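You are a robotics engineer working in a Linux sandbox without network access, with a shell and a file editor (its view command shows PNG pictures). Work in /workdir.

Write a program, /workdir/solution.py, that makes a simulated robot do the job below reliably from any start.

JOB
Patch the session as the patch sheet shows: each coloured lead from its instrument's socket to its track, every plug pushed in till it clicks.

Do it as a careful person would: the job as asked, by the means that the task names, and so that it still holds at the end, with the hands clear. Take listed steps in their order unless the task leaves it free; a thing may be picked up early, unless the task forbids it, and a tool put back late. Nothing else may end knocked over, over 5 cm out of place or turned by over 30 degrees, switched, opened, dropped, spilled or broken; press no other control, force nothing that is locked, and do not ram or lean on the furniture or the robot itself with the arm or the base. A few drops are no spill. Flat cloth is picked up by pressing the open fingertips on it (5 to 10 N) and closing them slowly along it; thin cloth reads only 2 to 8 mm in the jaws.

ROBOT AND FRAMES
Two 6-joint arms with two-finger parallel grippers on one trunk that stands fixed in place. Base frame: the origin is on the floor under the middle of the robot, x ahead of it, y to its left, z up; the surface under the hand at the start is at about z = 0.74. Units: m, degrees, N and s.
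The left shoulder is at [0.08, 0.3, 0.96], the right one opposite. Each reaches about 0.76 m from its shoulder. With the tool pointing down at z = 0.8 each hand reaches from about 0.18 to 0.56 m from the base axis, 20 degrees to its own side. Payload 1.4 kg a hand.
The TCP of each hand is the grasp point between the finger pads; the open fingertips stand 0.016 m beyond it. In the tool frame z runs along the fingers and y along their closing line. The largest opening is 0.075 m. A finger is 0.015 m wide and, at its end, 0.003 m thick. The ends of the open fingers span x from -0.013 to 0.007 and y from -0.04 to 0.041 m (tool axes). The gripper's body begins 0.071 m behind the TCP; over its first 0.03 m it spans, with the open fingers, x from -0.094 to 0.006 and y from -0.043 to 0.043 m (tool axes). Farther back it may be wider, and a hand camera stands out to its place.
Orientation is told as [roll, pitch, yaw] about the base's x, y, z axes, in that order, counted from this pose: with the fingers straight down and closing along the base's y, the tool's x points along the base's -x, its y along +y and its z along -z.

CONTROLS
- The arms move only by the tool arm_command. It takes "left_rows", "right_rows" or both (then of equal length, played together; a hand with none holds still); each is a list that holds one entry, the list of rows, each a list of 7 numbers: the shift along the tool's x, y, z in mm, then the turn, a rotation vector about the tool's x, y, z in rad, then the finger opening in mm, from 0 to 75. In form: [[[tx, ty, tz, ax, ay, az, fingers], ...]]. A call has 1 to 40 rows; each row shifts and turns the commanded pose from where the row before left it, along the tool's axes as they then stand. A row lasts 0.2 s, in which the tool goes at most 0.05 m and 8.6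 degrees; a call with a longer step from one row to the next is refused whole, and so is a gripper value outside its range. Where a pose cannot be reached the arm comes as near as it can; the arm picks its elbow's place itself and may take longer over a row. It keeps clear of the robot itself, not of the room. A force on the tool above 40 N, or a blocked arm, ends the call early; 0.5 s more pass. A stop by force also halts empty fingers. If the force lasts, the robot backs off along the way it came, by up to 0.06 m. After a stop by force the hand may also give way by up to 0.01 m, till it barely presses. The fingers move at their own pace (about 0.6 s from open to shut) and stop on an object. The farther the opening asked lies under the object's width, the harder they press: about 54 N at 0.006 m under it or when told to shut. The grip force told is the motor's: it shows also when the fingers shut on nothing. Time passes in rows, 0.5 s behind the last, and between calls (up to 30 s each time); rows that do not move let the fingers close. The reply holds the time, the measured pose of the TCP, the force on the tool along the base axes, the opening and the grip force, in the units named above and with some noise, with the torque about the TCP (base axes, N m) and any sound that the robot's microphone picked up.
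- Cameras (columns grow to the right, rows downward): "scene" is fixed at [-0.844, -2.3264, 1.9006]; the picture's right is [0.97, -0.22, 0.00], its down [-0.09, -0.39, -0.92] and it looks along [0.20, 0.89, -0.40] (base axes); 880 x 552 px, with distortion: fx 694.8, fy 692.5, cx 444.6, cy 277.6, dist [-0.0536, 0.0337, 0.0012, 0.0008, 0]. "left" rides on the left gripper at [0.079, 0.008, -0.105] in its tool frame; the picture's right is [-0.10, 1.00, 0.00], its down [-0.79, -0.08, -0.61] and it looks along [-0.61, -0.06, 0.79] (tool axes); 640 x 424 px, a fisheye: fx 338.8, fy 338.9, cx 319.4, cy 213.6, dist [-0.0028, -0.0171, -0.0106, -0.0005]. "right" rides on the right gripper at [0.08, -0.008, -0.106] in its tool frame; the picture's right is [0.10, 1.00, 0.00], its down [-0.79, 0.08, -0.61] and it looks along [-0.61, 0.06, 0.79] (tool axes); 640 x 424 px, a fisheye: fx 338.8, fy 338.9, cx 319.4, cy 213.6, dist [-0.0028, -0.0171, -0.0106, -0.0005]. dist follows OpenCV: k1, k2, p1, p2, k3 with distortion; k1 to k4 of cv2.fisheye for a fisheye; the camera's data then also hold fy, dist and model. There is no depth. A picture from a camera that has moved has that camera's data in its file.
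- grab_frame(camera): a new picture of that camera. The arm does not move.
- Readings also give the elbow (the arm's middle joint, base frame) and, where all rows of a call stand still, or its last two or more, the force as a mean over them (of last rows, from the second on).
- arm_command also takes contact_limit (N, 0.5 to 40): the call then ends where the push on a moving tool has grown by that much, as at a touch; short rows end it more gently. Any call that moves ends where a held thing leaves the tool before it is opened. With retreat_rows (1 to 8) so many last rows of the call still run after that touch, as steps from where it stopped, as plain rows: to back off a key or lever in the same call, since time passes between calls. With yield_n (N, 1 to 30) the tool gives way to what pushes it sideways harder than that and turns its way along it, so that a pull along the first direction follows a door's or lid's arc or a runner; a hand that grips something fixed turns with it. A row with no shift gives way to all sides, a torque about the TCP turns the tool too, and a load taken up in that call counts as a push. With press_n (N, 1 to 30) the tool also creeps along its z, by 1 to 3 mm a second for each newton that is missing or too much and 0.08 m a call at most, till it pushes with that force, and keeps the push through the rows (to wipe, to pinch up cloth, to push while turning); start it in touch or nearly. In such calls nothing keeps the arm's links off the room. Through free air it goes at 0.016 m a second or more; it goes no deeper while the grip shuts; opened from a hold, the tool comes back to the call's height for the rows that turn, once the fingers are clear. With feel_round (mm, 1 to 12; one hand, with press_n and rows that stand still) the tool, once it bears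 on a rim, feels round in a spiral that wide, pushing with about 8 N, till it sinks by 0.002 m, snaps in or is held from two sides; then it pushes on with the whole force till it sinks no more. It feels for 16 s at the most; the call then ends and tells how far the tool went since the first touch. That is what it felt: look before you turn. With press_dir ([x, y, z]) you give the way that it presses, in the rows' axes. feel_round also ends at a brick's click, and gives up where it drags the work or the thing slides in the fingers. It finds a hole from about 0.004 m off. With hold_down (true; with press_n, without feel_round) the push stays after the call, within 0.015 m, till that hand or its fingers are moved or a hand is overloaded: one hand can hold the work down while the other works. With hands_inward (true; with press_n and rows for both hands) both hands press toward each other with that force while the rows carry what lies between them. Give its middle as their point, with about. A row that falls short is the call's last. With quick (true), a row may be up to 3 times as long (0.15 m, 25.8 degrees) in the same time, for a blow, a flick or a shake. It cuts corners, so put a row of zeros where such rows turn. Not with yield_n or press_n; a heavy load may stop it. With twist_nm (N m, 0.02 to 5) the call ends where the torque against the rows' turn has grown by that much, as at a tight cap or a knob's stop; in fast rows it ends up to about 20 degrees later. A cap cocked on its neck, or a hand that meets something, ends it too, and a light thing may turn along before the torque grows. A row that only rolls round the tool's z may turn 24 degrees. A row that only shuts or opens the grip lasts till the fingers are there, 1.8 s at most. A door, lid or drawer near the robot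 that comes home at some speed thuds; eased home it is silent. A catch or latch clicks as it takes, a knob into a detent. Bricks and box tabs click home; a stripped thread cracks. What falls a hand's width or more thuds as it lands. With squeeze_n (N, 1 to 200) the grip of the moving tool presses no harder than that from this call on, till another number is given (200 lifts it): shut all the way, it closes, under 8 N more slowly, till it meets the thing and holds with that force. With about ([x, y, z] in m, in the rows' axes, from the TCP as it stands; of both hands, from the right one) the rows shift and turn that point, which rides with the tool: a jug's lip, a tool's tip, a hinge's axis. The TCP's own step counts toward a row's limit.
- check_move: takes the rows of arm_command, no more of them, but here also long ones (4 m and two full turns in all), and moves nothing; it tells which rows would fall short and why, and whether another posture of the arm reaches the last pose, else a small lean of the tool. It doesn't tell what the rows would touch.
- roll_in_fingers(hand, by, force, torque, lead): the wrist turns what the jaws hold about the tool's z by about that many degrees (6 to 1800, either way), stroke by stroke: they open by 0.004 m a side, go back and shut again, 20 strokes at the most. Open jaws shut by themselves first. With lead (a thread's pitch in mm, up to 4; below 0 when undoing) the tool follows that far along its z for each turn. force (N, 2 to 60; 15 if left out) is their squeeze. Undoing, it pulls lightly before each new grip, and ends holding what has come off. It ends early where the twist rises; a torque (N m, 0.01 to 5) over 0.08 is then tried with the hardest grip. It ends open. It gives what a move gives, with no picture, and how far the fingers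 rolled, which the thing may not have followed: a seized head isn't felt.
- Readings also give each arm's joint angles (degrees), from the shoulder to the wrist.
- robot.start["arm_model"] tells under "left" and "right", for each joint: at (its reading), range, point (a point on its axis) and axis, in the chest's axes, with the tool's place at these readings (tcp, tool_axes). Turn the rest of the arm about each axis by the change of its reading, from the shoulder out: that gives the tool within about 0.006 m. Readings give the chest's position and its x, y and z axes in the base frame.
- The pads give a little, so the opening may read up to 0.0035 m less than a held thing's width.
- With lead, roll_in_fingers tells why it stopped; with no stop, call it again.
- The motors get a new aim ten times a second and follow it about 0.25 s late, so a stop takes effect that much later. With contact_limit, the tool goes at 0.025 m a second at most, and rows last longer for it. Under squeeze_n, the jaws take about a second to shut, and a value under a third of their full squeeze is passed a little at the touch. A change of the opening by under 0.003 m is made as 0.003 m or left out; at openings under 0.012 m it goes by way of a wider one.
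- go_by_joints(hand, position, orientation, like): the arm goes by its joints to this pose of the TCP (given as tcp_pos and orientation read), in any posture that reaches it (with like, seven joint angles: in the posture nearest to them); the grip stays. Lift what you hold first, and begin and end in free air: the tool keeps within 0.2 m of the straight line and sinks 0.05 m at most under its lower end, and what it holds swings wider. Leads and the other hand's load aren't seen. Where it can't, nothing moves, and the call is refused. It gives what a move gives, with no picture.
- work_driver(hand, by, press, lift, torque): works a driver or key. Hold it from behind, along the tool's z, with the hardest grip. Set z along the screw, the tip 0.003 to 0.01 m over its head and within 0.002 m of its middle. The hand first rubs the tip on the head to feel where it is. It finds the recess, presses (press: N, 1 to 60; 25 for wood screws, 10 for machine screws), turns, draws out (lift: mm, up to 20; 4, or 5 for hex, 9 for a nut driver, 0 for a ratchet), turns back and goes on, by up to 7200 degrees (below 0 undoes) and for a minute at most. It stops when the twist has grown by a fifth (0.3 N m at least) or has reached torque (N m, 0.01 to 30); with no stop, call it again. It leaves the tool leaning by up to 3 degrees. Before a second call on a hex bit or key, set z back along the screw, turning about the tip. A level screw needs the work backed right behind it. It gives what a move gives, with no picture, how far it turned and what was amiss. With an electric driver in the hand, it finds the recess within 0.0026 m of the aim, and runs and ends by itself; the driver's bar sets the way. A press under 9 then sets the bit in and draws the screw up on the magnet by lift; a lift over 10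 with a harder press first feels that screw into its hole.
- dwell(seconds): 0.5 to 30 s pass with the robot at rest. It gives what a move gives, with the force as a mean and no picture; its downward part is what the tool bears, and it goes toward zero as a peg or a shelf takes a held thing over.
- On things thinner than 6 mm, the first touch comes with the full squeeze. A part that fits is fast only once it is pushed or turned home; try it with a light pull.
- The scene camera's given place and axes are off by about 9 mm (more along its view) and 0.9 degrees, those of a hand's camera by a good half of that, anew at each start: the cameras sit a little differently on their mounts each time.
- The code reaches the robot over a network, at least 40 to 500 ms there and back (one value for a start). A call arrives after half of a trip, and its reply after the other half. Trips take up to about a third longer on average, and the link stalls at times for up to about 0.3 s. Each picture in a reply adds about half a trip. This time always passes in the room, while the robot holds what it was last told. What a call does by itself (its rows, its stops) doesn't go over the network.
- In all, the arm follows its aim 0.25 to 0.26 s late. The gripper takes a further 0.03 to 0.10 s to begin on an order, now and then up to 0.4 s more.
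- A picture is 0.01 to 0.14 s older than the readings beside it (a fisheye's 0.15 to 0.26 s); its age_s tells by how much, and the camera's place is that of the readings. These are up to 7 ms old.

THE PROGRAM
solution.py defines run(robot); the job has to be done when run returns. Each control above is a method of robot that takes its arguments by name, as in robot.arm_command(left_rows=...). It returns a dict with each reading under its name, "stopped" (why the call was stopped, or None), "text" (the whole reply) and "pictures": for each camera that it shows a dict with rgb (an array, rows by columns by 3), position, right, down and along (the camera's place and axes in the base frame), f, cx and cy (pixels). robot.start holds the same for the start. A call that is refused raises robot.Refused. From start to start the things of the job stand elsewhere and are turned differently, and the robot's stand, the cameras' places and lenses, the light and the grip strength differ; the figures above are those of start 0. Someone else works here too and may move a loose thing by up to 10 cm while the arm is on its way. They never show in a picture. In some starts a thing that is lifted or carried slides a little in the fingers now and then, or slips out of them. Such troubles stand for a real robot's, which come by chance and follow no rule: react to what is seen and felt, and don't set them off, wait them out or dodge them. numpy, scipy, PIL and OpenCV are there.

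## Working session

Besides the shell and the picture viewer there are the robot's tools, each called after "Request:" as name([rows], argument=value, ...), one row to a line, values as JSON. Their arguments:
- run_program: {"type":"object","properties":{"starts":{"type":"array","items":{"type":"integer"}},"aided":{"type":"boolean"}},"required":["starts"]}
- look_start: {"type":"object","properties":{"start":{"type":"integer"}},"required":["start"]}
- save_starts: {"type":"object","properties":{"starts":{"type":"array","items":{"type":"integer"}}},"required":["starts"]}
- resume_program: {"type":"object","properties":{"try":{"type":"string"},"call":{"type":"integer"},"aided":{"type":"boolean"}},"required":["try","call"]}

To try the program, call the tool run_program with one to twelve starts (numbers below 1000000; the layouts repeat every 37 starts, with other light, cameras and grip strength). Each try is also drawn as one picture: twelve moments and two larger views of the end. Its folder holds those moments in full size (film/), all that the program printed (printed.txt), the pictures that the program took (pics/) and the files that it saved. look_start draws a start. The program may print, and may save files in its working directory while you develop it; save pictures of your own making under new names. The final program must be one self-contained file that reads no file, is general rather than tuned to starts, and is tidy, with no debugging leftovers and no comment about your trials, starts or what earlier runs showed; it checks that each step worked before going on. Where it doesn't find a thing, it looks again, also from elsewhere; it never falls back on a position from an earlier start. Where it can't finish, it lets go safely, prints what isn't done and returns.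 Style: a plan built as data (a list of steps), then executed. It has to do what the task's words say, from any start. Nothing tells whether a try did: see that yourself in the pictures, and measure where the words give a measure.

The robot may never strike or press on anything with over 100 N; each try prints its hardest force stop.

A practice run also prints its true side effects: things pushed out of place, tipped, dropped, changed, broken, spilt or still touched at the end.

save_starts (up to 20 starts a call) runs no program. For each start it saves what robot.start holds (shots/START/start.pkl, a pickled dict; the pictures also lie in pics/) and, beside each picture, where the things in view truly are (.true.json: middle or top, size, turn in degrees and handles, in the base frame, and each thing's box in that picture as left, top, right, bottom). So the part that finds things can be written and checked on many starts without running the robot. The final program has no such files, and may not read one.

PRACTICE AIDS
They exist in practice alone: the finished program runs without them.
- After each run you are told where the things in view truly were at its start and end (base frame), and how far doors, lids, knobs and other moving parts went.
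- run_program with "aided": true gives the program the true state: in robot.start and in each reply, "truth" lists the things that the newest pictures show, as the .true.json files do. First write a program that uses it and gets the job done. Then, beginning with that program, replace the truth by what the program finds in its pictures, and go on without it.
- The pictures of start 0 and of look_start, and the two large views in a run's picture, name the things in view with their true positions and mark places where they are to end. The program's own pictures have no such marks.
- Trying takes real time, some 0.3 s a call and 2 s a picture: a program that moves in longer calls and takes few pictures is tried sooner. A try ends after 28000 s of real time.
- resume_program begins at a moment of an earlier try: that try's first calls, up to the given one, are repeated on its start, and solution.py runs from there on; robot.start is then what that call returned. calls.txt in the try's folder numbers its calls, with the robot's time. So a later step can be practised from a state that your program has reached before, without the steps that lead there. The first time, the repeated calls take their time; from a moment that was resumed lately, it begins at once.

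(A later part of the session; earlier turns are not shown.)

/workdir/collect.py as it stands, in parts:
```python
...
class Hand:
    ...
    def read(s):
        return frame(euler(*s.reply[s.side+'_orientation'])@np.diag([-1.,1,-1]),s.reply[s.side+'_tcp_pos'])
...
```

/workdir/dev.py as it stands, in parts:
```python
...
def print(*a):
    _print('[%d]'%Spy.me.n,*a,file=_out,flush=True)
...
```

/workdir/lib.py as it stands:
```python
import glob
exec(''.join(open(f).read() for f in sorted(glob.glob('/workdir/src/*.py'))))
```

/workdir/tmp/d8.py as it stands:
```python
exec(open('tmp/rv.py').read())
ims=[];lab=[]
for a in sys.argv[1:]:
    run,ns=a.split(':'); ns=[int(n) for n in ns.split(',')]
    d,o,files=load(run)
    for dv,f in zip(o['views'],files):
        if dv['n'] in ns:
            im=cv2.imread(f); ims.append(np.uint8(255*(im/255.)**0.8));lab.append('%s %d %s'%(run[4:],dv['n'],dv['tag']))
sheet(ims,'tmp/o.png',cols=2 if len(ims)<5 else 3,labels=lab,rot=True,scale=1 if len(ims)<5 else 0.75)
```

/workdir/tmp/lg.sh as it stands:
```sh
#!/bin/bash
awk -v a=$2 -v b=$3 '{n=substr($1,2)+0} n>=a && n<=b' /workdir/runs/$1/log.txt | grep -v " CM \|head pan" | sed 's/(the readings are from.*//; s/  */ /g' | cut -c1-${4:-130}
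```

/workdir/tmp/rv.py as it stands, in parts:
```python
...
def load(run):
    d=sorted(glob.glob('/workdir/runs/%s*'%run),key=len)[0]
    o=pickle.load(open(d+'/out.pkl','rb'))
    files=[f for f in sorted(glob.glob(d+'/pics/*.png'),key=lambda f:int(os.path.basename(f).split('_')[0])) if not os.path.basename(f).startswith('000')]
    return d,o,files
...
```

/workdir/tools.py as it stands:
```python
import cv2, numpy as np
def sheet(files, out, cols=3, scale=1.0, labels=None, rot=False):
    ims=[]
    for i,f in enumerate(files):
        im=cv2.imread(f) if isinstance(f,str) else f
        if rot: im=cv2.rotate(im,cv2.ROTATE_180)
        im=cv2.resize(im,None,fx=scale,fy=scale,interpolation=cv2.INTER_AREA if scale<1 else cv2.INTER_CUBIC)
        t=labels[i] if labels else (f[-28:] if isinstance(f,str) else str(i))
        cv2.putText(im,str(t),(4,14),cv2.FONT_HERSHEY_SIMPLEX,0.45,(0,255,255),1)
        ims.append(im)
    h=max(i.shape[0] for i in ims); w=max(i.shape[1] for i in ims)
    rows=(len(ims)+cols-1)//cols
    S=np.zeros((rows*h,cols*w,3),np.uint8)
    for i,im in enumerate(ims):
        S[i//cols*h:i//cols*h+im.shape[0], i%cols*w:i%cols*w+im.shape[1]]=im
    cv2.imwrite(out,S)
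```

View /workdir/tmp/o.png

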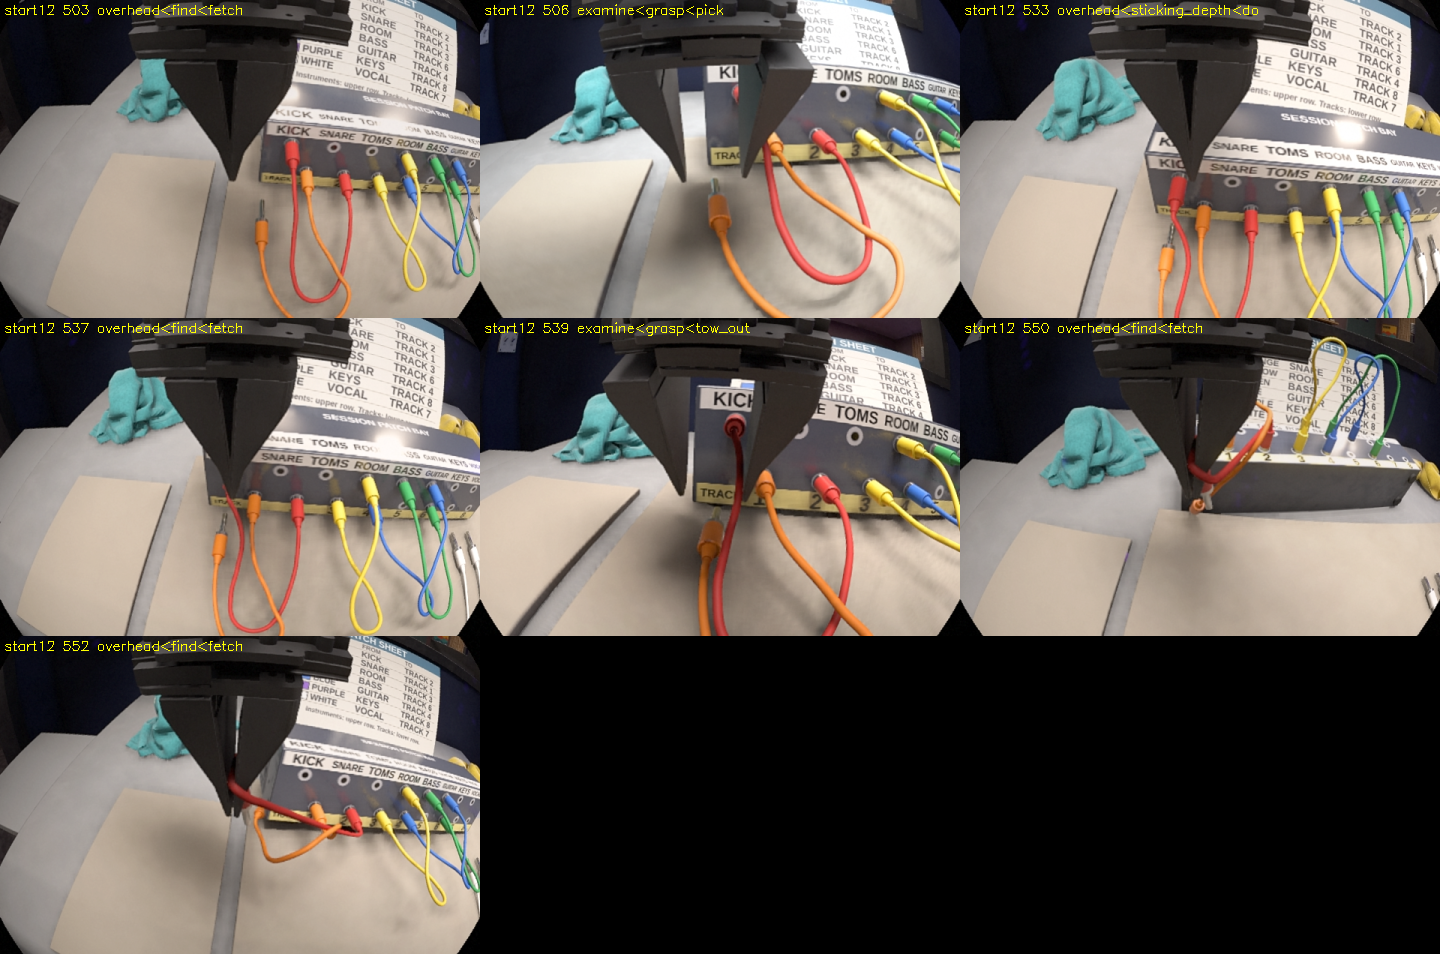

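```bash
cd /workdir && tmp/lg.sh 023_start22 138 172 170; echo ----; tmp/lg.sh 023_start48 376 392 150; echo ----; tmp/lg.sh 023_start16 408 414 150
```

```text
[138] found blue 1 [(-27, 389, -2), (-25, 433, -2)] [0.67, 0.63]
[138] blue plug into track 4 right 40 -12 -0.012 opening 34 lane 0.05749999999999998 (-27, 389, -2)
[141] examine 0.39 [ 0.7 -1.4 -0.7] free 0.52 [ 5.2 -1.2 -9.4] [-6.8 21. ]
[142] settle right [-2. -0.5 1.4] [-0. -0.1 0.2]
[143] settle right [0. 1.2 0.5] [ 0.1 -0.1 -0. ]
[144] creep [0.6 0.6 8.9] [-5. -2. 14.]
[145] shut 0.0136 8.2 [-5. -2. 12.] 371.5
[146] shut 0.0133 60.4 [-4. 0. 13.] 372.7
[146] picked 0.0133 [ 6.9 -3.4 5.2]
[147] !! stopped in row 24 (right hand): the force on the tool passed its limit at 46 N 
[147] blue plug into track 4: the right arm stopped: stopped in row 24 (right hand): the force on the tool passed its limit at 46 N 
[148] !! stopped in row 6 (right hand): the force on the tool passed its limit at 48 N 
[149] !! stopped in row 2 (right hand): the force on the tool passed its limit at 52 N 
[155] depth_in blue 11 True 0.0 22.0
[157] depth_in blue 11 True 0.0 22.0
[160] found blue 1 [(-50, 404, 35), (-62, 257, -13)] [0.6, 0.58]
[160] blue plug into track 4 left 40 -12 -0.007 opening 34 lane 0.05749999999999998 (-62, 257, -13)
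[162] examine 0.39 [-0.4 -4.8 0.8] free 0.54 [ 4.5 -7.1 -9.3] [-23. 17.4]
[163] settle left [-4.5 5.2 -0.9] [ 1.9 0.7 -0.4]
[164] settle left [-3.9 5. -1.7] [ 1.4 0.9 -0.5]
[165] !! stopped in row 2 (left hand): the force on the tool passed its limit at 43 N 
[165] blue plug into track 4: the left arm stopped: stopped in row 2 (left hand): the force on the tool passed its limit at 43 N 
[170] depth_in blue 11 True 0.0 22.0
[172] depth_in blue 11 True 0.0 22.0
----
[378] examine 0.42 [-0.5 -1.1 1.9] free 0.53 [-1.4 -3.1 6.6] [39.2 18.2]
[379] settle left [-0.8 -1.5 0.6] [-0.2 0. 0.2]
[380] creep [-0.1 -1.9 0.4] [-0. 0. 0.]
[381] shut 0.0136 5.8 [-0. -0. -0.] 1063.8
[382] shut 0.0128 51.0 [-0. -1. -1.] 1065.1
[382] picked 0.0128 [-1.6 1.3 0.3]
[384] !! stopped in row 4 (left hand): the force on the tool passed its limit at 43 N 
[384] orange plug into instrument socket 2: the left arm stopped: stopped in row 4 (left hand): the force on the tool passed its limit at 43 N 
[385] tug [-0.9 1.9 -2.3] [ 1. 0. -1.]
[386] tug [-1.3 2.4 -1.6] [-1. 0. -0.]
[387] tug [-1.1 1.5 0. ] [-0. 0. 1.]
[388] tug [-1.2 1.8 0.7] [ 0. -1. 1.]
[389] !! stopped in row 3 (left hand): the force on the tool passed its limit at 40 N 
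[390] tug [-0. -5. 3.9] [-4. 3. 37.]
----
[408] settle left [-1. -0.6 -1.1] [ 0.2 -0.2 0.2]
[409] creep [ 1.3 -1.2 6.5] [-14. -1. 28.]
[410] shut 0.0316 4.5 [-14. -1. 28.] 1092.1
[411] shut 0.0284 5.0 [-13. 2. 25.] 1093.4
[412] shut 0.0284 5.4 [-13. 2. 26.] 1094.7
[413] !! stopped in row 2 (left hand): the force on the tool passed its limit at 40 N 
[413] shut 0.0132 56.8 [-2. -1. 4.] 1095.6
[413] picked 0.0132 [8.5 1. 2.8]
```

```bash
cd /workdir && tmp/lg.sh 023_start10 136 198 170 | grep -v -E "F[ 0-9]?[0-9] p.* $"; echo ---; tmp/lg.sh 023_start1 356 366 150;  echo ---; tmp/lg.sh 023_start16 183 193 150
```

```text
[137] found blue 1 [(-51, 389, 3), (-52, 433, 2)] [0.68, 0.66]
[137] blue plug into track 4 left 40 -12 -0.007 opening 34 lane 0.05749999999999998 (-51, 389, 3)
[139] examine 0.68 [ 0.1 -0.4 -0.8] free 0.71 [ 0.3 -0.4 -0.9] [ 3.1 -4.1]
[140] settle left [-0.6 -0.3 -0.6] [-0.2 0.1 0.1]
[141] creep [-1.7 0.8 0.4] [-13. -1. 24.]
[142] shut 0.029 6.5 [-11. -1. 20.] 351.2
[143] shut 0.029 6.6 [-11. -1. 21.] 352.4
[144] shut 0.013 52.0 [-4. -0. 7.] 353.6
[144] picked 0.013 [ 1. -2.5 -0.4]
[148] bay True [1. 0.4 1. ] [ 0.2 -0. 0.4] 27
[148] slide [ 6. -0.4 -0.3] 2.85 2.56
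[148] blue plug into track 4: the plug has slid in the fingers
[157] depth_in blue 11 True 0.0 22.0
[159] depth_in blue 11 True 0.0 22.0
[161] found blue 1 [(-64, 121, 8), (-55, 78, 15)] [0.66, 0.64]
[161] blue plug into track 4 right 40 -12 -0.017 opening 34 lane None (-55, 78, 15)
[163] examine 0.65 [-1.1 0.1 0.3] free 0.66 [-0.8 0.2 0.1] [15.1 -2.3]
[164] settle right [-0.1 -0.3 -0.3] [-0.1 -0.1 0.3]
[165] creep [-0.9 -0.6 1. ] [-1. -0. 4.]
[166] shut 0.0138 5.1 [-2. -1. 4.] 417.8
[167] shut 0.0135 52.5 [-1. -0. 0.] 419.0
[167] picked 0.0135 [ 0.2 -0.3 0.4]
[169] bay True [0.8 1. 0.2] [ 0.1 0. -0.1] 27
[169] slide [0. 0.4 0.4] 3.14 3.14
[169] holder left 0.12 50 0 0.013
[173] hold 6 [ 1.7 -2.3 1.8] [ 0.6 -0.3 6.7]
[174] hold 21.0 [-3.2 1.8 -4.8] [ 0.2 -0.2 21.7]
[175] bay True [1. 1. 0.1] [ 0.1 0. -0.1] 27
[175] slide [0. 0.4 0.4] 3.21 3.21
[176] settle right [-0. 0.4 1.2] [-0. -0. 0.3]
[187] F14 p-0.1 [29.7 -3.1 -0.3] [-11.8 -0.1 -0.2] [-13. 0. -4.] SNAP
[190] !! left hand out of reach, approached as far as the arm can: row 3 (row 3: the arm would meet the other arm; short by 0.024 m and 5.0 degrees)
[191] !! left hand out of reach, approached as far as the arm can: row 1 (row 1: the arm would meet the other arm; short by 0.028 m and 0.0 degrees)
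[191] blue plug into track 4: the left arm stopped: out of reach
[192] !! left hand out of reach, approached as far as the arm can: row 1 (row 1: the arm would meet the other arm; short by 0.02 m and 0.0 degrees)
[194] resync left [ 0.1 2.7 29.5 107.9 137.4 -3. ]
[198] found blue 1 [(-65, 125, 28)] [0.6]
[198] blue plug into instrument socket 6 rearrange right (-65, 125, 28) to (-58, 61, 0) lane None
---
[358] examine 0.78 [ 0.1 -0.5 -0.6] free 0.81 [ 0.8 -0.3 -1.5] [18.4 -5. ]
[359] settle left [ 0.7 -0.3 1.2] [-0.1 -0.2 0. ]
[360] creep [1.1 0.1 1.8] [-0. 0. -0.]
[361] shut 0.0059 10.7 [-0. 1. 2.] 1026.2
[362] shut 0.0059 10.7 [0. 1. 2.] 1027.5
[362] picked 0.0059 [ 1. -0.3 0.6]
[364] orange plug into instrument socket 2: the fingers did not close on the plug's barrel
---
[183] tug [0. 0.8 0.5] [-1. -0. -1.]
[184] tug [0.2 0.4 0.2] [2. 0. 0.]
[185] tug [ 0.4 0.6 -0.3] [ 0. 1. -0.]
[186] tug [ 1.7 0.5 -0. ] [1. 1. 0.]
[187] tug [0.7 1.1 0.6] [ 1. 1. -1.]
[188] tug [0.5 0.1 0.2] [-0. 1. -2.]
[189] tug [1. 0.6 0.2] [ 1. 1. -1.]
[190] tug [0.6 0.5 1. ] [-0. -0. -1.]
[191] tug [1.3 0.7 0.9] [0. 0. 1.]
[192] bay True [ 2.6 -1.3 -0.1] [-0.1 0.1 -0.2] 30
[192] slide [15. 0.5 -0.4] 2.98 1.62
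[192] blue plug into instrument socket 6: the plug has slid in the fingers
```

```bash
cd /workdir && tmp/lg.sh 023_start48 372 378 150; tmp/lg.sh 023_start16 403 408 150; cat tmp/e3.py; sed -n 60,153p src/25_plugs.py; python3 tmp/d8.py 023_start22:138,141,160,162 023_start48:375,376,378 023_start16:404,405,406,407 023_start1:358
```

```text
[375] found orange 1 [(-83, 244, 35)] [0.73]
[375] orange plug into instrument socket 2 left 40 0 -0.017 opening 34 lane None (-83, 244, 35)
[378] examine 0.42 [-0.5 -1.1 1.9] free 0.53 [-1.4 -3.1 6.6] [39.2 18.2]
[404] found orange 1 [(-72, 269, 9)] [0.76]
[404] orange plug into instrument socket 2 left 40 0 -0.017 opening 34 lane None (-72, 269, 9)
[407] examine 0.6 [ 1.8 0.6 -3.3] free 0.69 [ 4.1 0.9 -7.2] [9.4 3.6]
[408] settle left [-1. -0.6 -1.1] [ 0.2 -0.2 0.2]
exec(open('tmp/rv.py').read())
import re
ims=[];lab=[]
for a in sys.argv[1:]:
    run,ns=a.split(':'); ns=[int(n) for n in ns.split(',')]
    d,o,files=load(run); log=open(d+'/log.txt').read().split('\n')
    for i,(dv,f) in enumerate(zip(o['views'],files)):
        if dv['n'] not in ns: continue
        l=[l for l in log if re.match(r'\[(\d+)\] \w+ plug into.*\(-?\d',l) and int(l[1:l.index(']')])<dv['n']][-1]
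        col=l.split()[1]; x,y,h=map(int,re.search(r'\((-?\d+), (-?\d+), (-?\d+)\)',l).groups())
        for v in (mk(dv,f),mk(o['views'][i-1],files[i-1])):
            img=likeness(v.rgb,v.mat,col)
            fit,sc=fit_plug([(v,img)],[x/1e3,y/1e3,0.0067,np.radians(h),0],[0.004,0.004,0,0.1,0]); P=plug_pose(fit)
            c=v.project(apply(P,(0.008,0,0))); R=50 if v.n in ns else 38; S=140/R
            M=np.array([[-S,0,S*(c[0]+R)],[0,-S,S*(c[1]+R)]])
            im=cv2.warpAffine(cv2.cvtColor(v.rgb,cv2.COLOR_RGB2BGR),M,(280,280),flags=cv2.INTER_CUBIC)
            a=np.radians(np.arange(0,360,30))
            for x_,r,cc in((-0.013,0.0071,(0,255,255)),(0.013,0.0067,(255,0,255)),(0.047,0.001,(0,0,255))):
                for p in v.project(apply(P,np.c_[0*a+x_,r*np.cos(a),r*np.sin(a)])):
                    q=M@np.r_[p,1]; cv2.circle(im,(int(q[0]),int(q[1])),1,cc,-1)
            ims.append(im);lab.append('%s %d %.2f %d,%d'%(run[9:],v.n,sc,fit[0]*1e3,fit[1]*1e3))
sheet(ims,'tmp/o.png',cols=6,labels=lab,rot=False,scale=1)


def fit_plug(sights, guess, spread):
    """The (x, y, z, yaw, pitch) near a guess whose outline suits the pictures best, and how well."""
    random = np.random.default_rng(0)
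    middle, shape = np.array(guess, float), np.diag(spread)
    for margin in (0.002, 0.002, 0.0015, 0.0015, 0.0012, 0.001, 0.001, 0.001, 0.001):
        tries = middle + random.standard_normal((300, 5)) @ shape
        axes = directions(tries[:, 3], tries[:, 4])
        scores = np.mean([outline_score(v, image, tries[:, :3], axes, margin) for v, image in sights], 0)
        drift = (((tries - guess) / np.maximum(spread, 1e-9)) ** 2).sum(1)
        best = np.argsort(0.003 * drift - scores)[:30]
        shape = np.linalg.qr((tries[best] - middle) / math.sqrt(len(best)), mode="r")
        middle = tries[best].mean(0)
    return middle, scores[best].mean()


def plug_pose(fit):
    return frame(turn([0, 0, fit[3]]) @ turn([0, fit[4], 0]), fit[:3])


def distinct(plugs):
    """The plugs without those that only repeat an earlier one."""
    return [plug for k, plug in enumerate(plugs) if all(norm(plug[:3, 3] - other[:3, 3]) > 0.014 for other in plugs[:k])]


def locate_plug(close, above, plug, margin):
    """A plug's pose from two sights, or None; it is taken to lie on the mat unless that fits worse by the margin."""
    place, yaw = plug[:3, 3], math.radians(heading(plug))
    flat, score = fit_plug([close, above], [*place, yaw, 0], [0.004, 0.004, 0.001, 0.1, 0])
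    ray = above[0].pose[:3, 3] - place
    starts = [(-0.008, 0), *itertools.product((0.004, 0.014, 0.026, 0.04, 0.06), (-0.25, 0.25))]
    free, best = max((fit_plug([close, above], [*(place + ray * up / ray[2]), yaw, pitch], [0.005] * 3 + [0.15, 0.2])
                      for up, pitch in starts), key=lambda fit: fit[1])
    print("  examine", round(score, 2), (flat[:3] - place) * 1000, "free", round(best, 2), (free[:3] - place) * 1000, np.degrees(free[3:]))  # dbg
    if max(score, best) < 0.33:
        return None
    if best > score + margin and (abs(free[4]) > 0.18 or abs(free[2] - place[2]) > 0.0045):
        return plug_pose(free)
    return plug_pose(fit_plug([close], [*flat[:2], place[2], *flat[3:]], [0.003, 0.003, 0, 0.07, 0])[0])


def slide_of(view, plug):
    """How far a held plug has slid, in its own axes, as the rim of its rear end shows; zero if it has not."""
    lab = cv2.cvtColor(cv2.GaussianBlur(view.rgb / np.float32(255), (0, 0), 0.7), cv2.COLOR_RGB2Lab)
    angles, rear = np.radians(np.arange(0, 360, 7.5)), np.array([-BARREL_HALF, 0, 0])
    rim = np.c_[0 * angles, np.cos(angles), np.sin(angles)]
    sight = rear - apply(inv(plug), view.pose[:3, 3])
    ahead, aside, up = (a.reshape(-1, 1) for a in np.meshgrid(*[np.linspace(-most, most, count) for most, count in
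                                                                ((0.015, 11), (0.0008, 5), (0.008, 41))]))
    away, across = ahead * sight / sight[0], aside * (0, 1, 0) + up * (0, 0, 1)
    slides = away + across
    inner, outer = (sample(lab, view.project(apply(plug, slides[:, None] + rear + rim * radius)))
                    for radius in (RIM_RADIUS - 0.0004, RIM_RADIUS + 0.0004))
    scores = np.sqrt(norm(inner - outer, axis=2)).mean(1)
    unmoved = (np.abs(ahead[:, 0]) < 0.007) & (np.abs(up[:, 0]) < 0.001)
    print("  slide", slides[scores.argmax()] * 1000, round(float(scores.max()), 2), round(float(scores[unmoved].max()), 2))  # dbg
    if scores.max() < 1.08 * scores[unmoved].max():
        return np.zeros(3)
    return (0.7 * away + across)[scores > 0.96 * scores.max()].mean(0) * (1, 0, 1)


def behind_bay(view, places):
    """Whether the bay hides these places from the camera, or stands on them."""
    eye, ends = apply(inv(view.bay), view.pose[:3, 3]), apply(inv(view.bay), places)
    path = eye + (ends[:, None] - eye) * np.linspace(0, 1, 40)[:, None]
    return ((path[..., 0] > -0.004) & (np.abs(path[..., 1]) < BAY_HALF_WIDTH + 0.003)).any(1)


def lying_plugs(view, image, height=BARREL_RADIUS):
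    """The plugs of one colour that lie in a picture, as (score, pose), the likeliest first."""
    thickness = cv2.distanceTransform(np.uint8(image > 0.5), cv2.DIST_L2, 5)
    rows, columns = local_maxima(cv2.GaussianBlur(thickness, (0, 0), 1.5), 2.0, 9)
    rays = view.rays(np.c_[columns, rows]) @ view.pose[:3, :3].T
    ranges = (height - view.pose[2, 3]) / np.minimum(rays[:, 2], -1e-3)
    radii = thickness[rows, columns] * ranges / view.focal[0]
    places = view.pose[:3, 3] + rays * ranges[:, None]
    places = places[(ranges < 0.45) & (radii > 0.004) & (radii < 0.012) & ~behind_bay(view, places)]
    yaw, slide = (a.ravel() for a in np.meshgrid(np.radians(np.arange(0, 360, 10)), np.linspace(-0.012, 0.012, 7)))
    axes, found = directions(yaw, 0 * yaw), []
    for place in places[:30]:
        tries = place + axes * slide[:, None]
        scores = outline_score(view, image, tries, axes, 0.002)
        for sense in (1, -1):
            best = np.argmax(scores * (sense * np.cos(yaw - yaw[scores.argmax()]) > 0))
            if scores[best] > 0.25:
                fit, score = fit_plug([(view, image)], [*tries[best], yaw[best], 0], [0.003, 0.003, 0, 0.15, 0])
                found.append((score, plug_pose(fit)))
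    plugs = []
    for score, pose in sorted(found, key=lambda item: -item[0]):
        whole = view.inside(view.project(apply(pose, [[0.028, 0, 0], [-0.028, 0, 0]]))).all()
        if score > 0.35 and whole and all(norm(pose[:3, 3] - other[:3, 3]) > 0.012 for _, other in plugs):
            plugs.append((score, pose))
    return plugs
```

View /workdir/tmp/o.png

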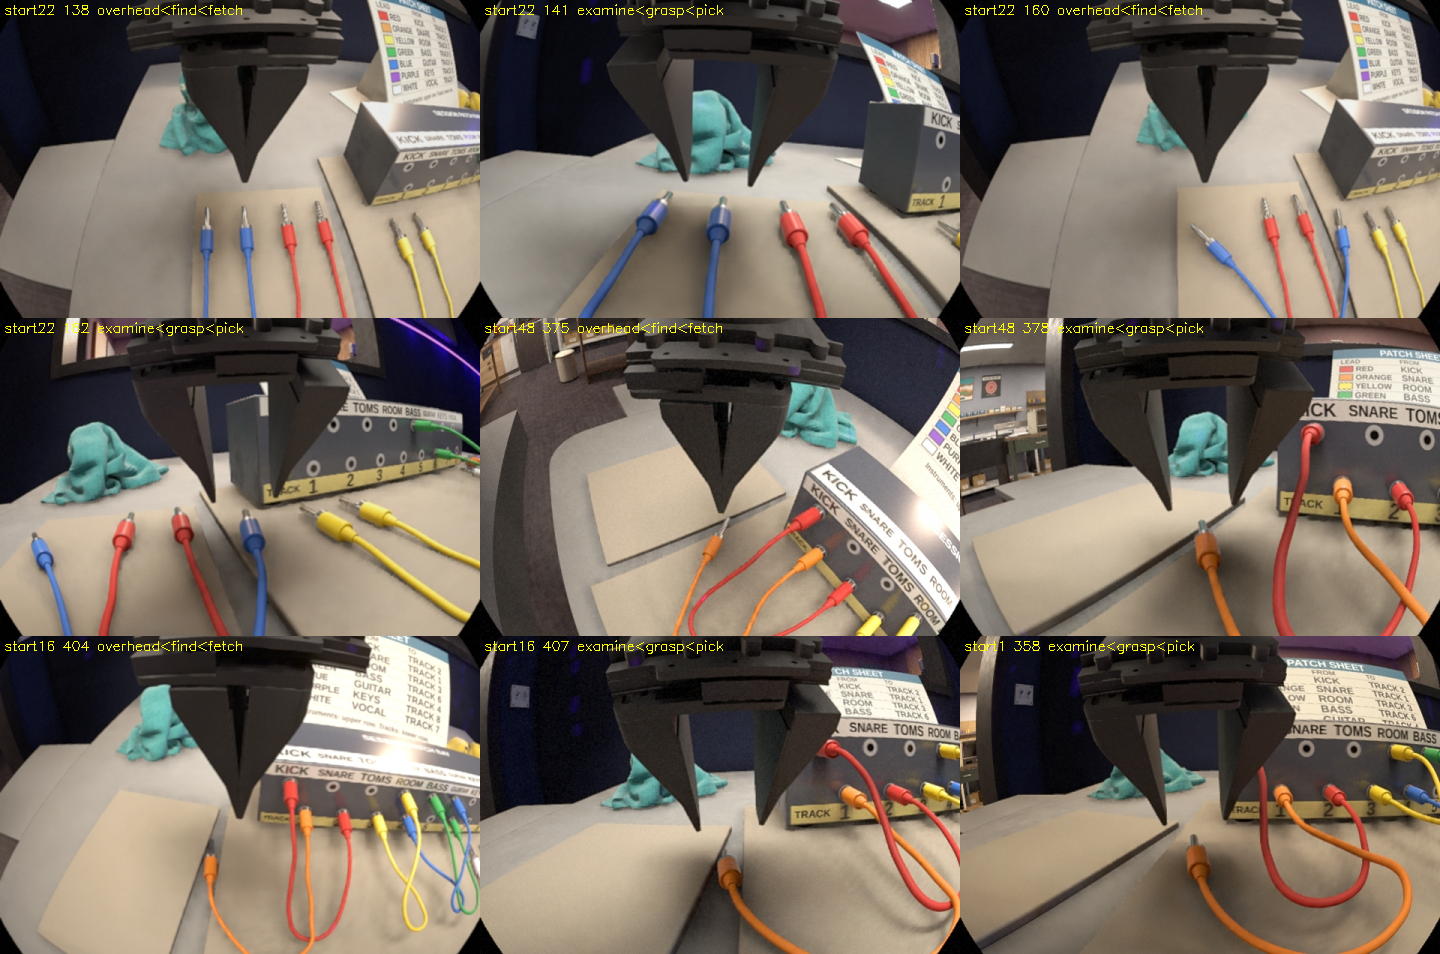

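```bash
cd /workdir && cat tmp/rv.py; cat > tmp/f1.py <<'E'
import pickle,re,sys,glob
import numpy as np
rows=[]
for d in sorted(glob.glob('runs/023_*')):
    o=pickle.load(open(d+'/out.pkl','rb')); log=open(d+'/log.txt').read().split('\n')
    V=o['views']
    for i,v in enumerate(V):
        if v['tag'].startswith('examine'):
            l=[l for l in log if l.startswith('[%d]'%v['n']) and 'examine' in l]
            if not l: continue
            x=[float(a) for a in re.findall(r'-?\d+\.?\d*',l[0].split('examine')[1])]
            rows.append((d[14:],v['n'],V[i-1]['side'][0],v['side'][0],V[i-1].get('sees_bay'),v.get('sees_bay'),x))
for same in (True,False):
    R=[r for r in rows if (r[2]==r[3])==same]
    X=np.array([r[6] for r in R])
    print('same' if same else 'cross',len(R),'flat score',np.percentile(X[:,0],[0,10,50]).round(2),'gain',np.percentile(X[:,4]-X[:,0],[50,90,100]).round(2),'dz',np.percentile(X[:,7],[0,10,50,90,100]))
    for r in R:
        if r[6][4]-r[6][0]>0.05: print('  ',r)
E
python3 tmp/f1.py
```

```text
import pickle, glob, json, sys, os
sys.path.insert(0,'/workdir')
from lib import *
from tools import sheet
np.set_printoptions(precision=1,suppress=True,linewidth=200)
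def load(run):
    d=sorted(glob.glob('/workdir/runs/%s*'%run),key=len)[0]
    o=pickle.load(open(d+'/out.pkl','rb'))
    files=[f for f in sorted(glob.glob(d+'/pics/*.png'),key=lambda f:int(os.path.basename(f).split('_')[0])) if not os.path.basename(f).startswith('000')]
    return d,o,files
def mk(dv,f):
    v=View.__new__(View); v.__dict__.update(dv)
    v.rgb=cv2.cvtColor(cv2.imread(f),cv2.COLOR_BGR2RGB); v.grey=cv2.cvtColor(v.rgb,cv2.COLOR_RGB2GRAY).astype(np.float32); v.file=f
    return v
same 121 flat score [0.39 0.56 0.65] gain [0.02 0.05 0.15] dz [-9.3 -2.2 -0.2  2.5  5.8]
   ('1', 478, 'r', 'r', False, False, [0.59, -4.0, 3.3, 2.8, 0.65, -10.6, 3.3, 5.8, -0.2, 2.4])
   ('10', 601, 'r', 'r', True, False, [0.58, 1.2, 1.1, -0.8, 0.66, 2.3, 0.3, -2.2, -48.6, -6.6])
   ('12', 568, 'r', 'r', False, False, [0.54, -2.4, 0.9, -1.2, 0.68, -4.0, 2.7, 2.7, -12.3, 17.3])
   ('12', 711, 'l', 'l', True, True, [0.62, -0.7, 0.3, 1.1, 0.68, 1.2, 0.6, -1.6, 18.2, 11.6])
   ('16', 566, 'r', 'r', True, False, [0.61, 0.6, 0.4, 0.7, 0.68, 1.5, 0.0, -0.4, -48.3, -6.6])
   ('22', 162, 'l', 'l', True, True, [0.39, -0.4, -4.8, 0.8, 0.54, 4.5, -7.1, -9.3, -23.0, 17.4])
   ('22', 566, 'r', 'r', True, False, [0.58, 0.8, 0.7, 0.4, 0.66, 1.9, 0.2, -0.5, -49.4, -6.3])
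   ('3', 518, 'r', 'r', True, False, [0.71, -1.5, -0.5, 3.1, 0.77, -1.2, -0.5, 2.5, -52.1, -6.0])
   ('41', 269, 'r', 'r', True, False, [0.6, 1.6, -0.4, -0.9, 0.65, 1.7, -0.4, -1.6, 38.8, -6.0])
   ('41', 541, 'r', 'r', True, False, [0.68, 0.4, 0.3, -0.0, 0.77, 1.1, 0.2, -1.1, -50.5, -7.2])
   ('48', 548, 'r', 'r', True, False, [0.64, 0.6, 0.3, -0.0, 0.72, 1.2, 0.1, -0.7, -51.0, -6.5])
cross 25 flat score [0.23 0.49 0.68] gain [0.03 0.12 0.13] dz [-9.4  -4.14 -1.5   6.06 29.4 ]
   ('12', 676, 'r', 'l', True, True, [0.66, 1.1, 0.1, -1.9, 0.72, -3.6, -0.3, 6.1, 15.3, 11.0])
   ('12', 699, 'r', 'l', True, True, [0.63, 0.1, -0.1, -0.1, 0.75, -1.3, -0.2, 3.1, 11.6, 13.2])
   ('12', 743, 'r', 'l', True, True, [0.63, -0.3, -0.4, 0.7, 0.75, -3.6, -0.9, 6.0, 11.7, 18.5])
   ('16', 407, 'r', 'l', True, True, [0.6, 1.8, 0.6, -3.3, 0.69, 4.1, 0.9, -7.2, 9.4, 3.6])
   ('22', 141, 'l', 'r', True, False, [0.39, 0.7, -1.4, -0.7, 0.52, 5.2, -1.2, -9.4, -6.8, 21.0])
   ('48', 378, 'r', 'l', True, False, [0.42, -0.5, -1.1, 1.9, 0.53, -1.4, -3.1, 6.6, 39.2, 18.2])
   ('48', 403, 'r', 'l', True, True, [0.7, 0.9, 1.2, -2.2, 0.75, 2.3, 1.6, -3.9, 15.9, -7.4])
```

```bash
cd /workdir && sed -n 519,531p runs/023_start12/calls.txt | cut -c1-260; ls runs/023_start12 | head -20; tmp/lg.sh 023_start12 620 760 130 | grep -E "plug into|picked|slide|holder" | head -50
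```

```text
519 1476.4 s arm_command
520 1477.8 s arm_command
521 1479.2 s arm_command
522 1480.6 s arm_command
523 1485.7 s arm_command
524 1487.1 s arm_command
525 1488.5 s arm_command
526 1490.0 s arm_command
527 1491.6 s arm_command
528 1493.4 s arm_command
529 1501.0 s arm_command
530 1504.9 s arm_command
531 1505.2 s grab_frame
calls.txt
film
film.png
log.txt
out.pkl
pics
printed.txt
solution.py
[628] orange plug into instrument socket 2 left 40 0 -0.017 opening 34 lane None (-50, 246, 24)
[636] picked 0.0133 [ 1.1 -0.6 0.3]
[638] slide [-3. -0.3 3.6] 3.74 2.67
[638] orange plug into instrument socket 2: the plug has slid in the fingers
[651] orange plug into instrument socket 2 left 40 0 -0.017 opening 34 lane None (-50, 248, 26)
[658] picked 0.0132 [ 1.4 -1.4 -0.5]
[660] slide [-3. -0.3 6.4] 3.5 2.05
[660] orange plug into instrument socket 2: the plug has slid in the fingers
[673] orange plug into instrument socket 2 left 40 0 -0.017 opening 34 lane None (-49, 245, 16)
[681] picked 0.0133 [0.9 0.3 0.9]
[683] slide [12. -0.9 4.7] 2.9 1.77
[683] orange plug into instrument socket 2: the plug has slid in the fingers
[696] orange plug into instrument socket 2 left 40 0 -0.017 opening 34 lane None (-58, 245, 10)
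[703] picked 0.0133 [ 0.2 0.6 -0.2]
[709] orange plug into instrument socket 2 left 40 0 -0.017 opening 34 lane None (-53, 242, 19)
[715] picked 0.0133 [ 2. -0.1 -0.3]
[727] slide [ 0. -0.4 8. ] 3.12 1.72
[727] orange plug into instrument socket 2: the plug has slid in the fingers
[740] orange plug into instrument socket 2 left 40 0 -0.017 opening 34 lane None (-50, 247, 13)
[747] picked 0.0133 [ 0.4 1.1 -0.7]
[754] white plug into track 7 right 40 0 -0.017 opening 34 lane None (-71, -148, 1)
[760] picked 0.013 [ 2.3 3.4 -1.1]
```

```bash
cd /workdir && grep -E "^\[(52[0-9])\]" runs/023_start12/log.txt | cut -c1-250; python3 tmp/d8.py 023_start12:628,631,638,654,660,683
```

```text
[520]     tug [ 2.5 -6.4  6.4] [-1.  1. -0.]
[521]     tug [ 3.5 -7.8  8.9] [0. 1. 0.]
[522]     tug [  2.5 -10.6   9.4] [-0. -0. -0.]
[524]     tug [ 8.3 -2.4  7.6] [-6.  5. 13.]
[525]     tug [ 5.1 11.2  7.7] [-6.  9. 11.]
[528] orange plug into instrument socket 2: the plug is caught in another lead
[529]     resync left [  2.   -2.8 -30.1 -55.5 -21.2  -3.6]
```

View /workdir/tmp/o.png

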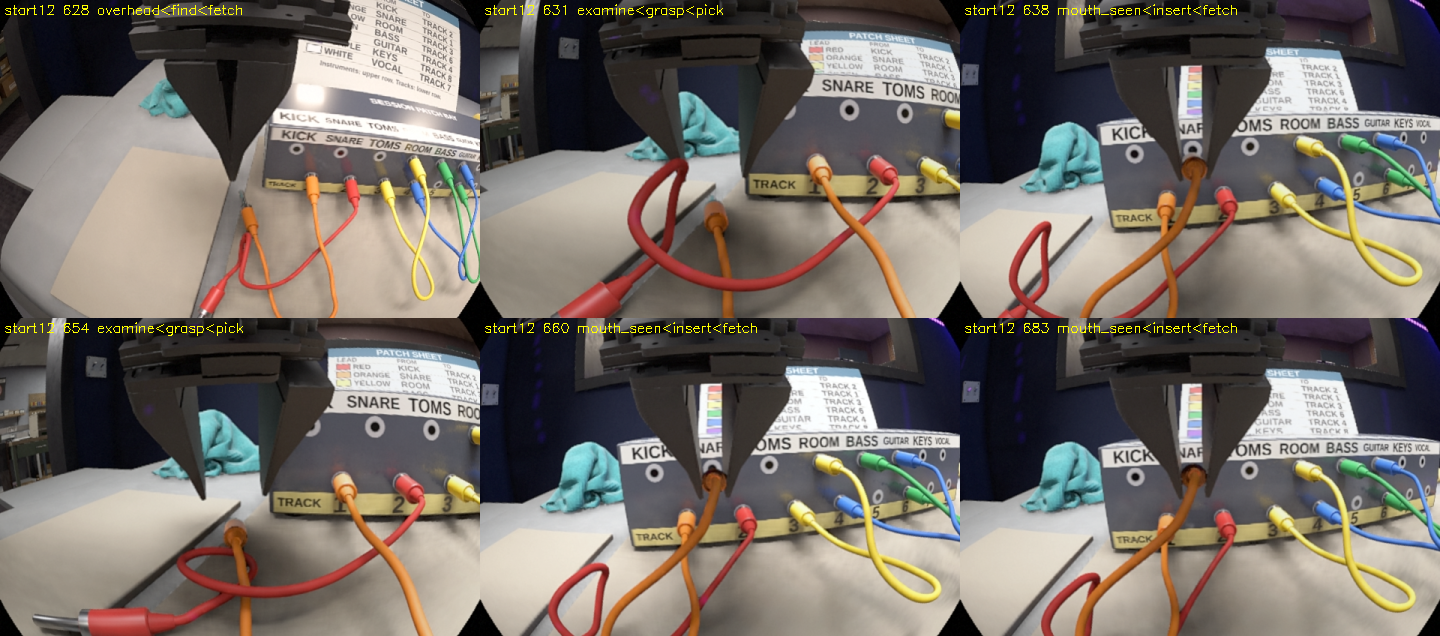

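```bash
cd /workdir && grep -h " CM " runs/02[0-3]*/log.txt | grep -v "every row" | sed 's/^\[[0-9]*\] *//' | sort | uniq -c | sort -rn | head -8 | cut -c1-300; grep -h "holder" runs/023*/log.txt | awk '{print $NF}' | sort -n | uniq -c | awk '{printf "%s:%s ",$2,$1}'; echo; grep -h "resync" runs/02[0-3]*/log.txt | wc -l; cat tmp/ed.py
```

```text
      1 CM right hand would fall short: row 2, 3, 4 (row 2: the arm would meet the other arm; short by 0.107 m and 0.0 degrees; no clear posture reaches the last pose from here; it does with the tool turned by [
      1 CM right hand would fall short: row 1, 2, 3, 4 (row 1: the arm would meet the other arm; short by 0.016 m and 2.0 degrees; another posture of the arm reaches the last pose)
0.012:1 0.013:14 0.014:13 0.015:20 0.016:5 0.017:4 0.018:5 0.019:2 0.02:3 0.021:2 0.022:4 0.023:7 0.024:2 0.025:3 0.026:2 0.028:2 0.032:1 0.034:1 0.045:1 0.05:1 0.054:1 0.056:1 0.063:1 0.064:1 0.065:1 0.072:1 0.074:1 0.082:1 0.094:1 0.1:1 0.104:1 0.106:1 0.114:1 0.129:1 0.133:1 0.154:1 0.158:1 0.169:1 0.182:1 0.204:1 0.259:1 
11
def sub(p,a,b,n=1):
    p='/workdir/src/'+p; s=open(p).read(); assert s.count(a)>=1,(p,a[:60]); open(p,'w').write(s.replace(a,b))
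```

```bash
cd /workdir && tmp/lg.sh 023_start1 353 376 150 | grep -E "found|plug into|examine"; grep -n "overhead(" src/*.py; grep -n "creep\|self.aim = " src/*.py; cat src/10_view.py | sed -n 1,40p
```

```text
[355] found orange 1 [(-94, 226, 17)] [0.81]
[355] orange plug into instrument socket 2 left 40 -12 -0.017 opening 34 lane None (-94, 226, 17)
[358] examine 0.78 [ 0.1 -0.5 -0.6] free 0.81 [ 0.8 -0.3 -1.5] [18.4 -5. ]
[364] orange plug into instrument socket 2: the fingers did not close on the plug's barrel
[373] found orange 1 [(-73, 236, 29)] [0.77]
[373] orange plug into instrument socket 2 left 40 -12 -0.017 opening 34 lane None (-73, 236, 29)
src/50_bench.py:158:    def overhead(self, x, y, hand=None):
src/50_bench.py:197:            view = self.overhead(-0.05, y)
src/50_bench.py:213:            view = self.overhead(*spot)
src/70_patcher.py:67:            view = bench.overhead(-0.02, y) if near else None
src/70_patcher.py:390:            view = self.bench.overhead(-0.02, self.goal + aside)
src/40_hand.py:169:                self.aim = self.joints
src/40_hand.py:225:                self.aim = self.joints
src/40_hand.py:264:            self.aim = self.joints
src/40_hand.py:266:    def creep(self, pose):
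src/40_hand.py:270:        print("    creep", self.miss()[:3] * 1000, self.load[:3].round())  # dbg
src/70_patcher.py:223:        hand.creep(shift(z=-0.0007) @ pose)

# ---------------------------------------------------------------- pictures

class View:
    """A fisheye picture with the pose of its camera."""

    def __init__(self, picture):
        self.rgb = np.ascontiguousarray(picture["rgb"], np.uint8)
        self.focal = np.array([picture["f"], picture["fy"]])
        self.centre = np.array([picture["cx"], picture["cy"]])
        self.dist = np.array(picture["dist"], float)
        axes = nearest_rotation(np.array([picture["right"], picture["down"], picture["along"]]).T)
        self.read = frame(axes, picture["position"])
        self.pose = self.read
        self.grey = cv2.cvtColor(self.rgb, cv2.COLOR_RGB2GRAY).astype(np.float32)
        self.bay, self.sees_bay = None, False

    def stretch(self, angle):
        a, k = angle * angle, self.dist
        return 1 + a * (k[0] + a * (k[1] + a * (k[2] + a * k[3])))

    def pixels(self, local):
        radius = np.hypot(local[..., 0], local[..., 1]) + 1e-12
        angle = np.minimum(np.arctan2(radius, local[..., 2]), 1.45)
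        return local[..., :2] * (angle * self.stretch(angle) / radius)[..., None] * self.focal + self.centre

    def project(self, points):
        return self.pixels(apply(inv(self.pose), points))

    def rays(self, pixels):
        """Unit rays in the camera's own axes."""
        flat = (np.asarray(pixels, float) - self.centre) / self.focal
        radius = norm(flat, axis=-1) + 1e-12
        angle = radius
        for _ in range(8):
            angle = radius / self.stretch(angle)
        return np.concatenate([flat * (np.sin(angle) / radius)[..., None], np.cos(angle)[..., None]], -1)

    def inside(self, pixels, margin=3):
        height, width = self.grey.shape
```

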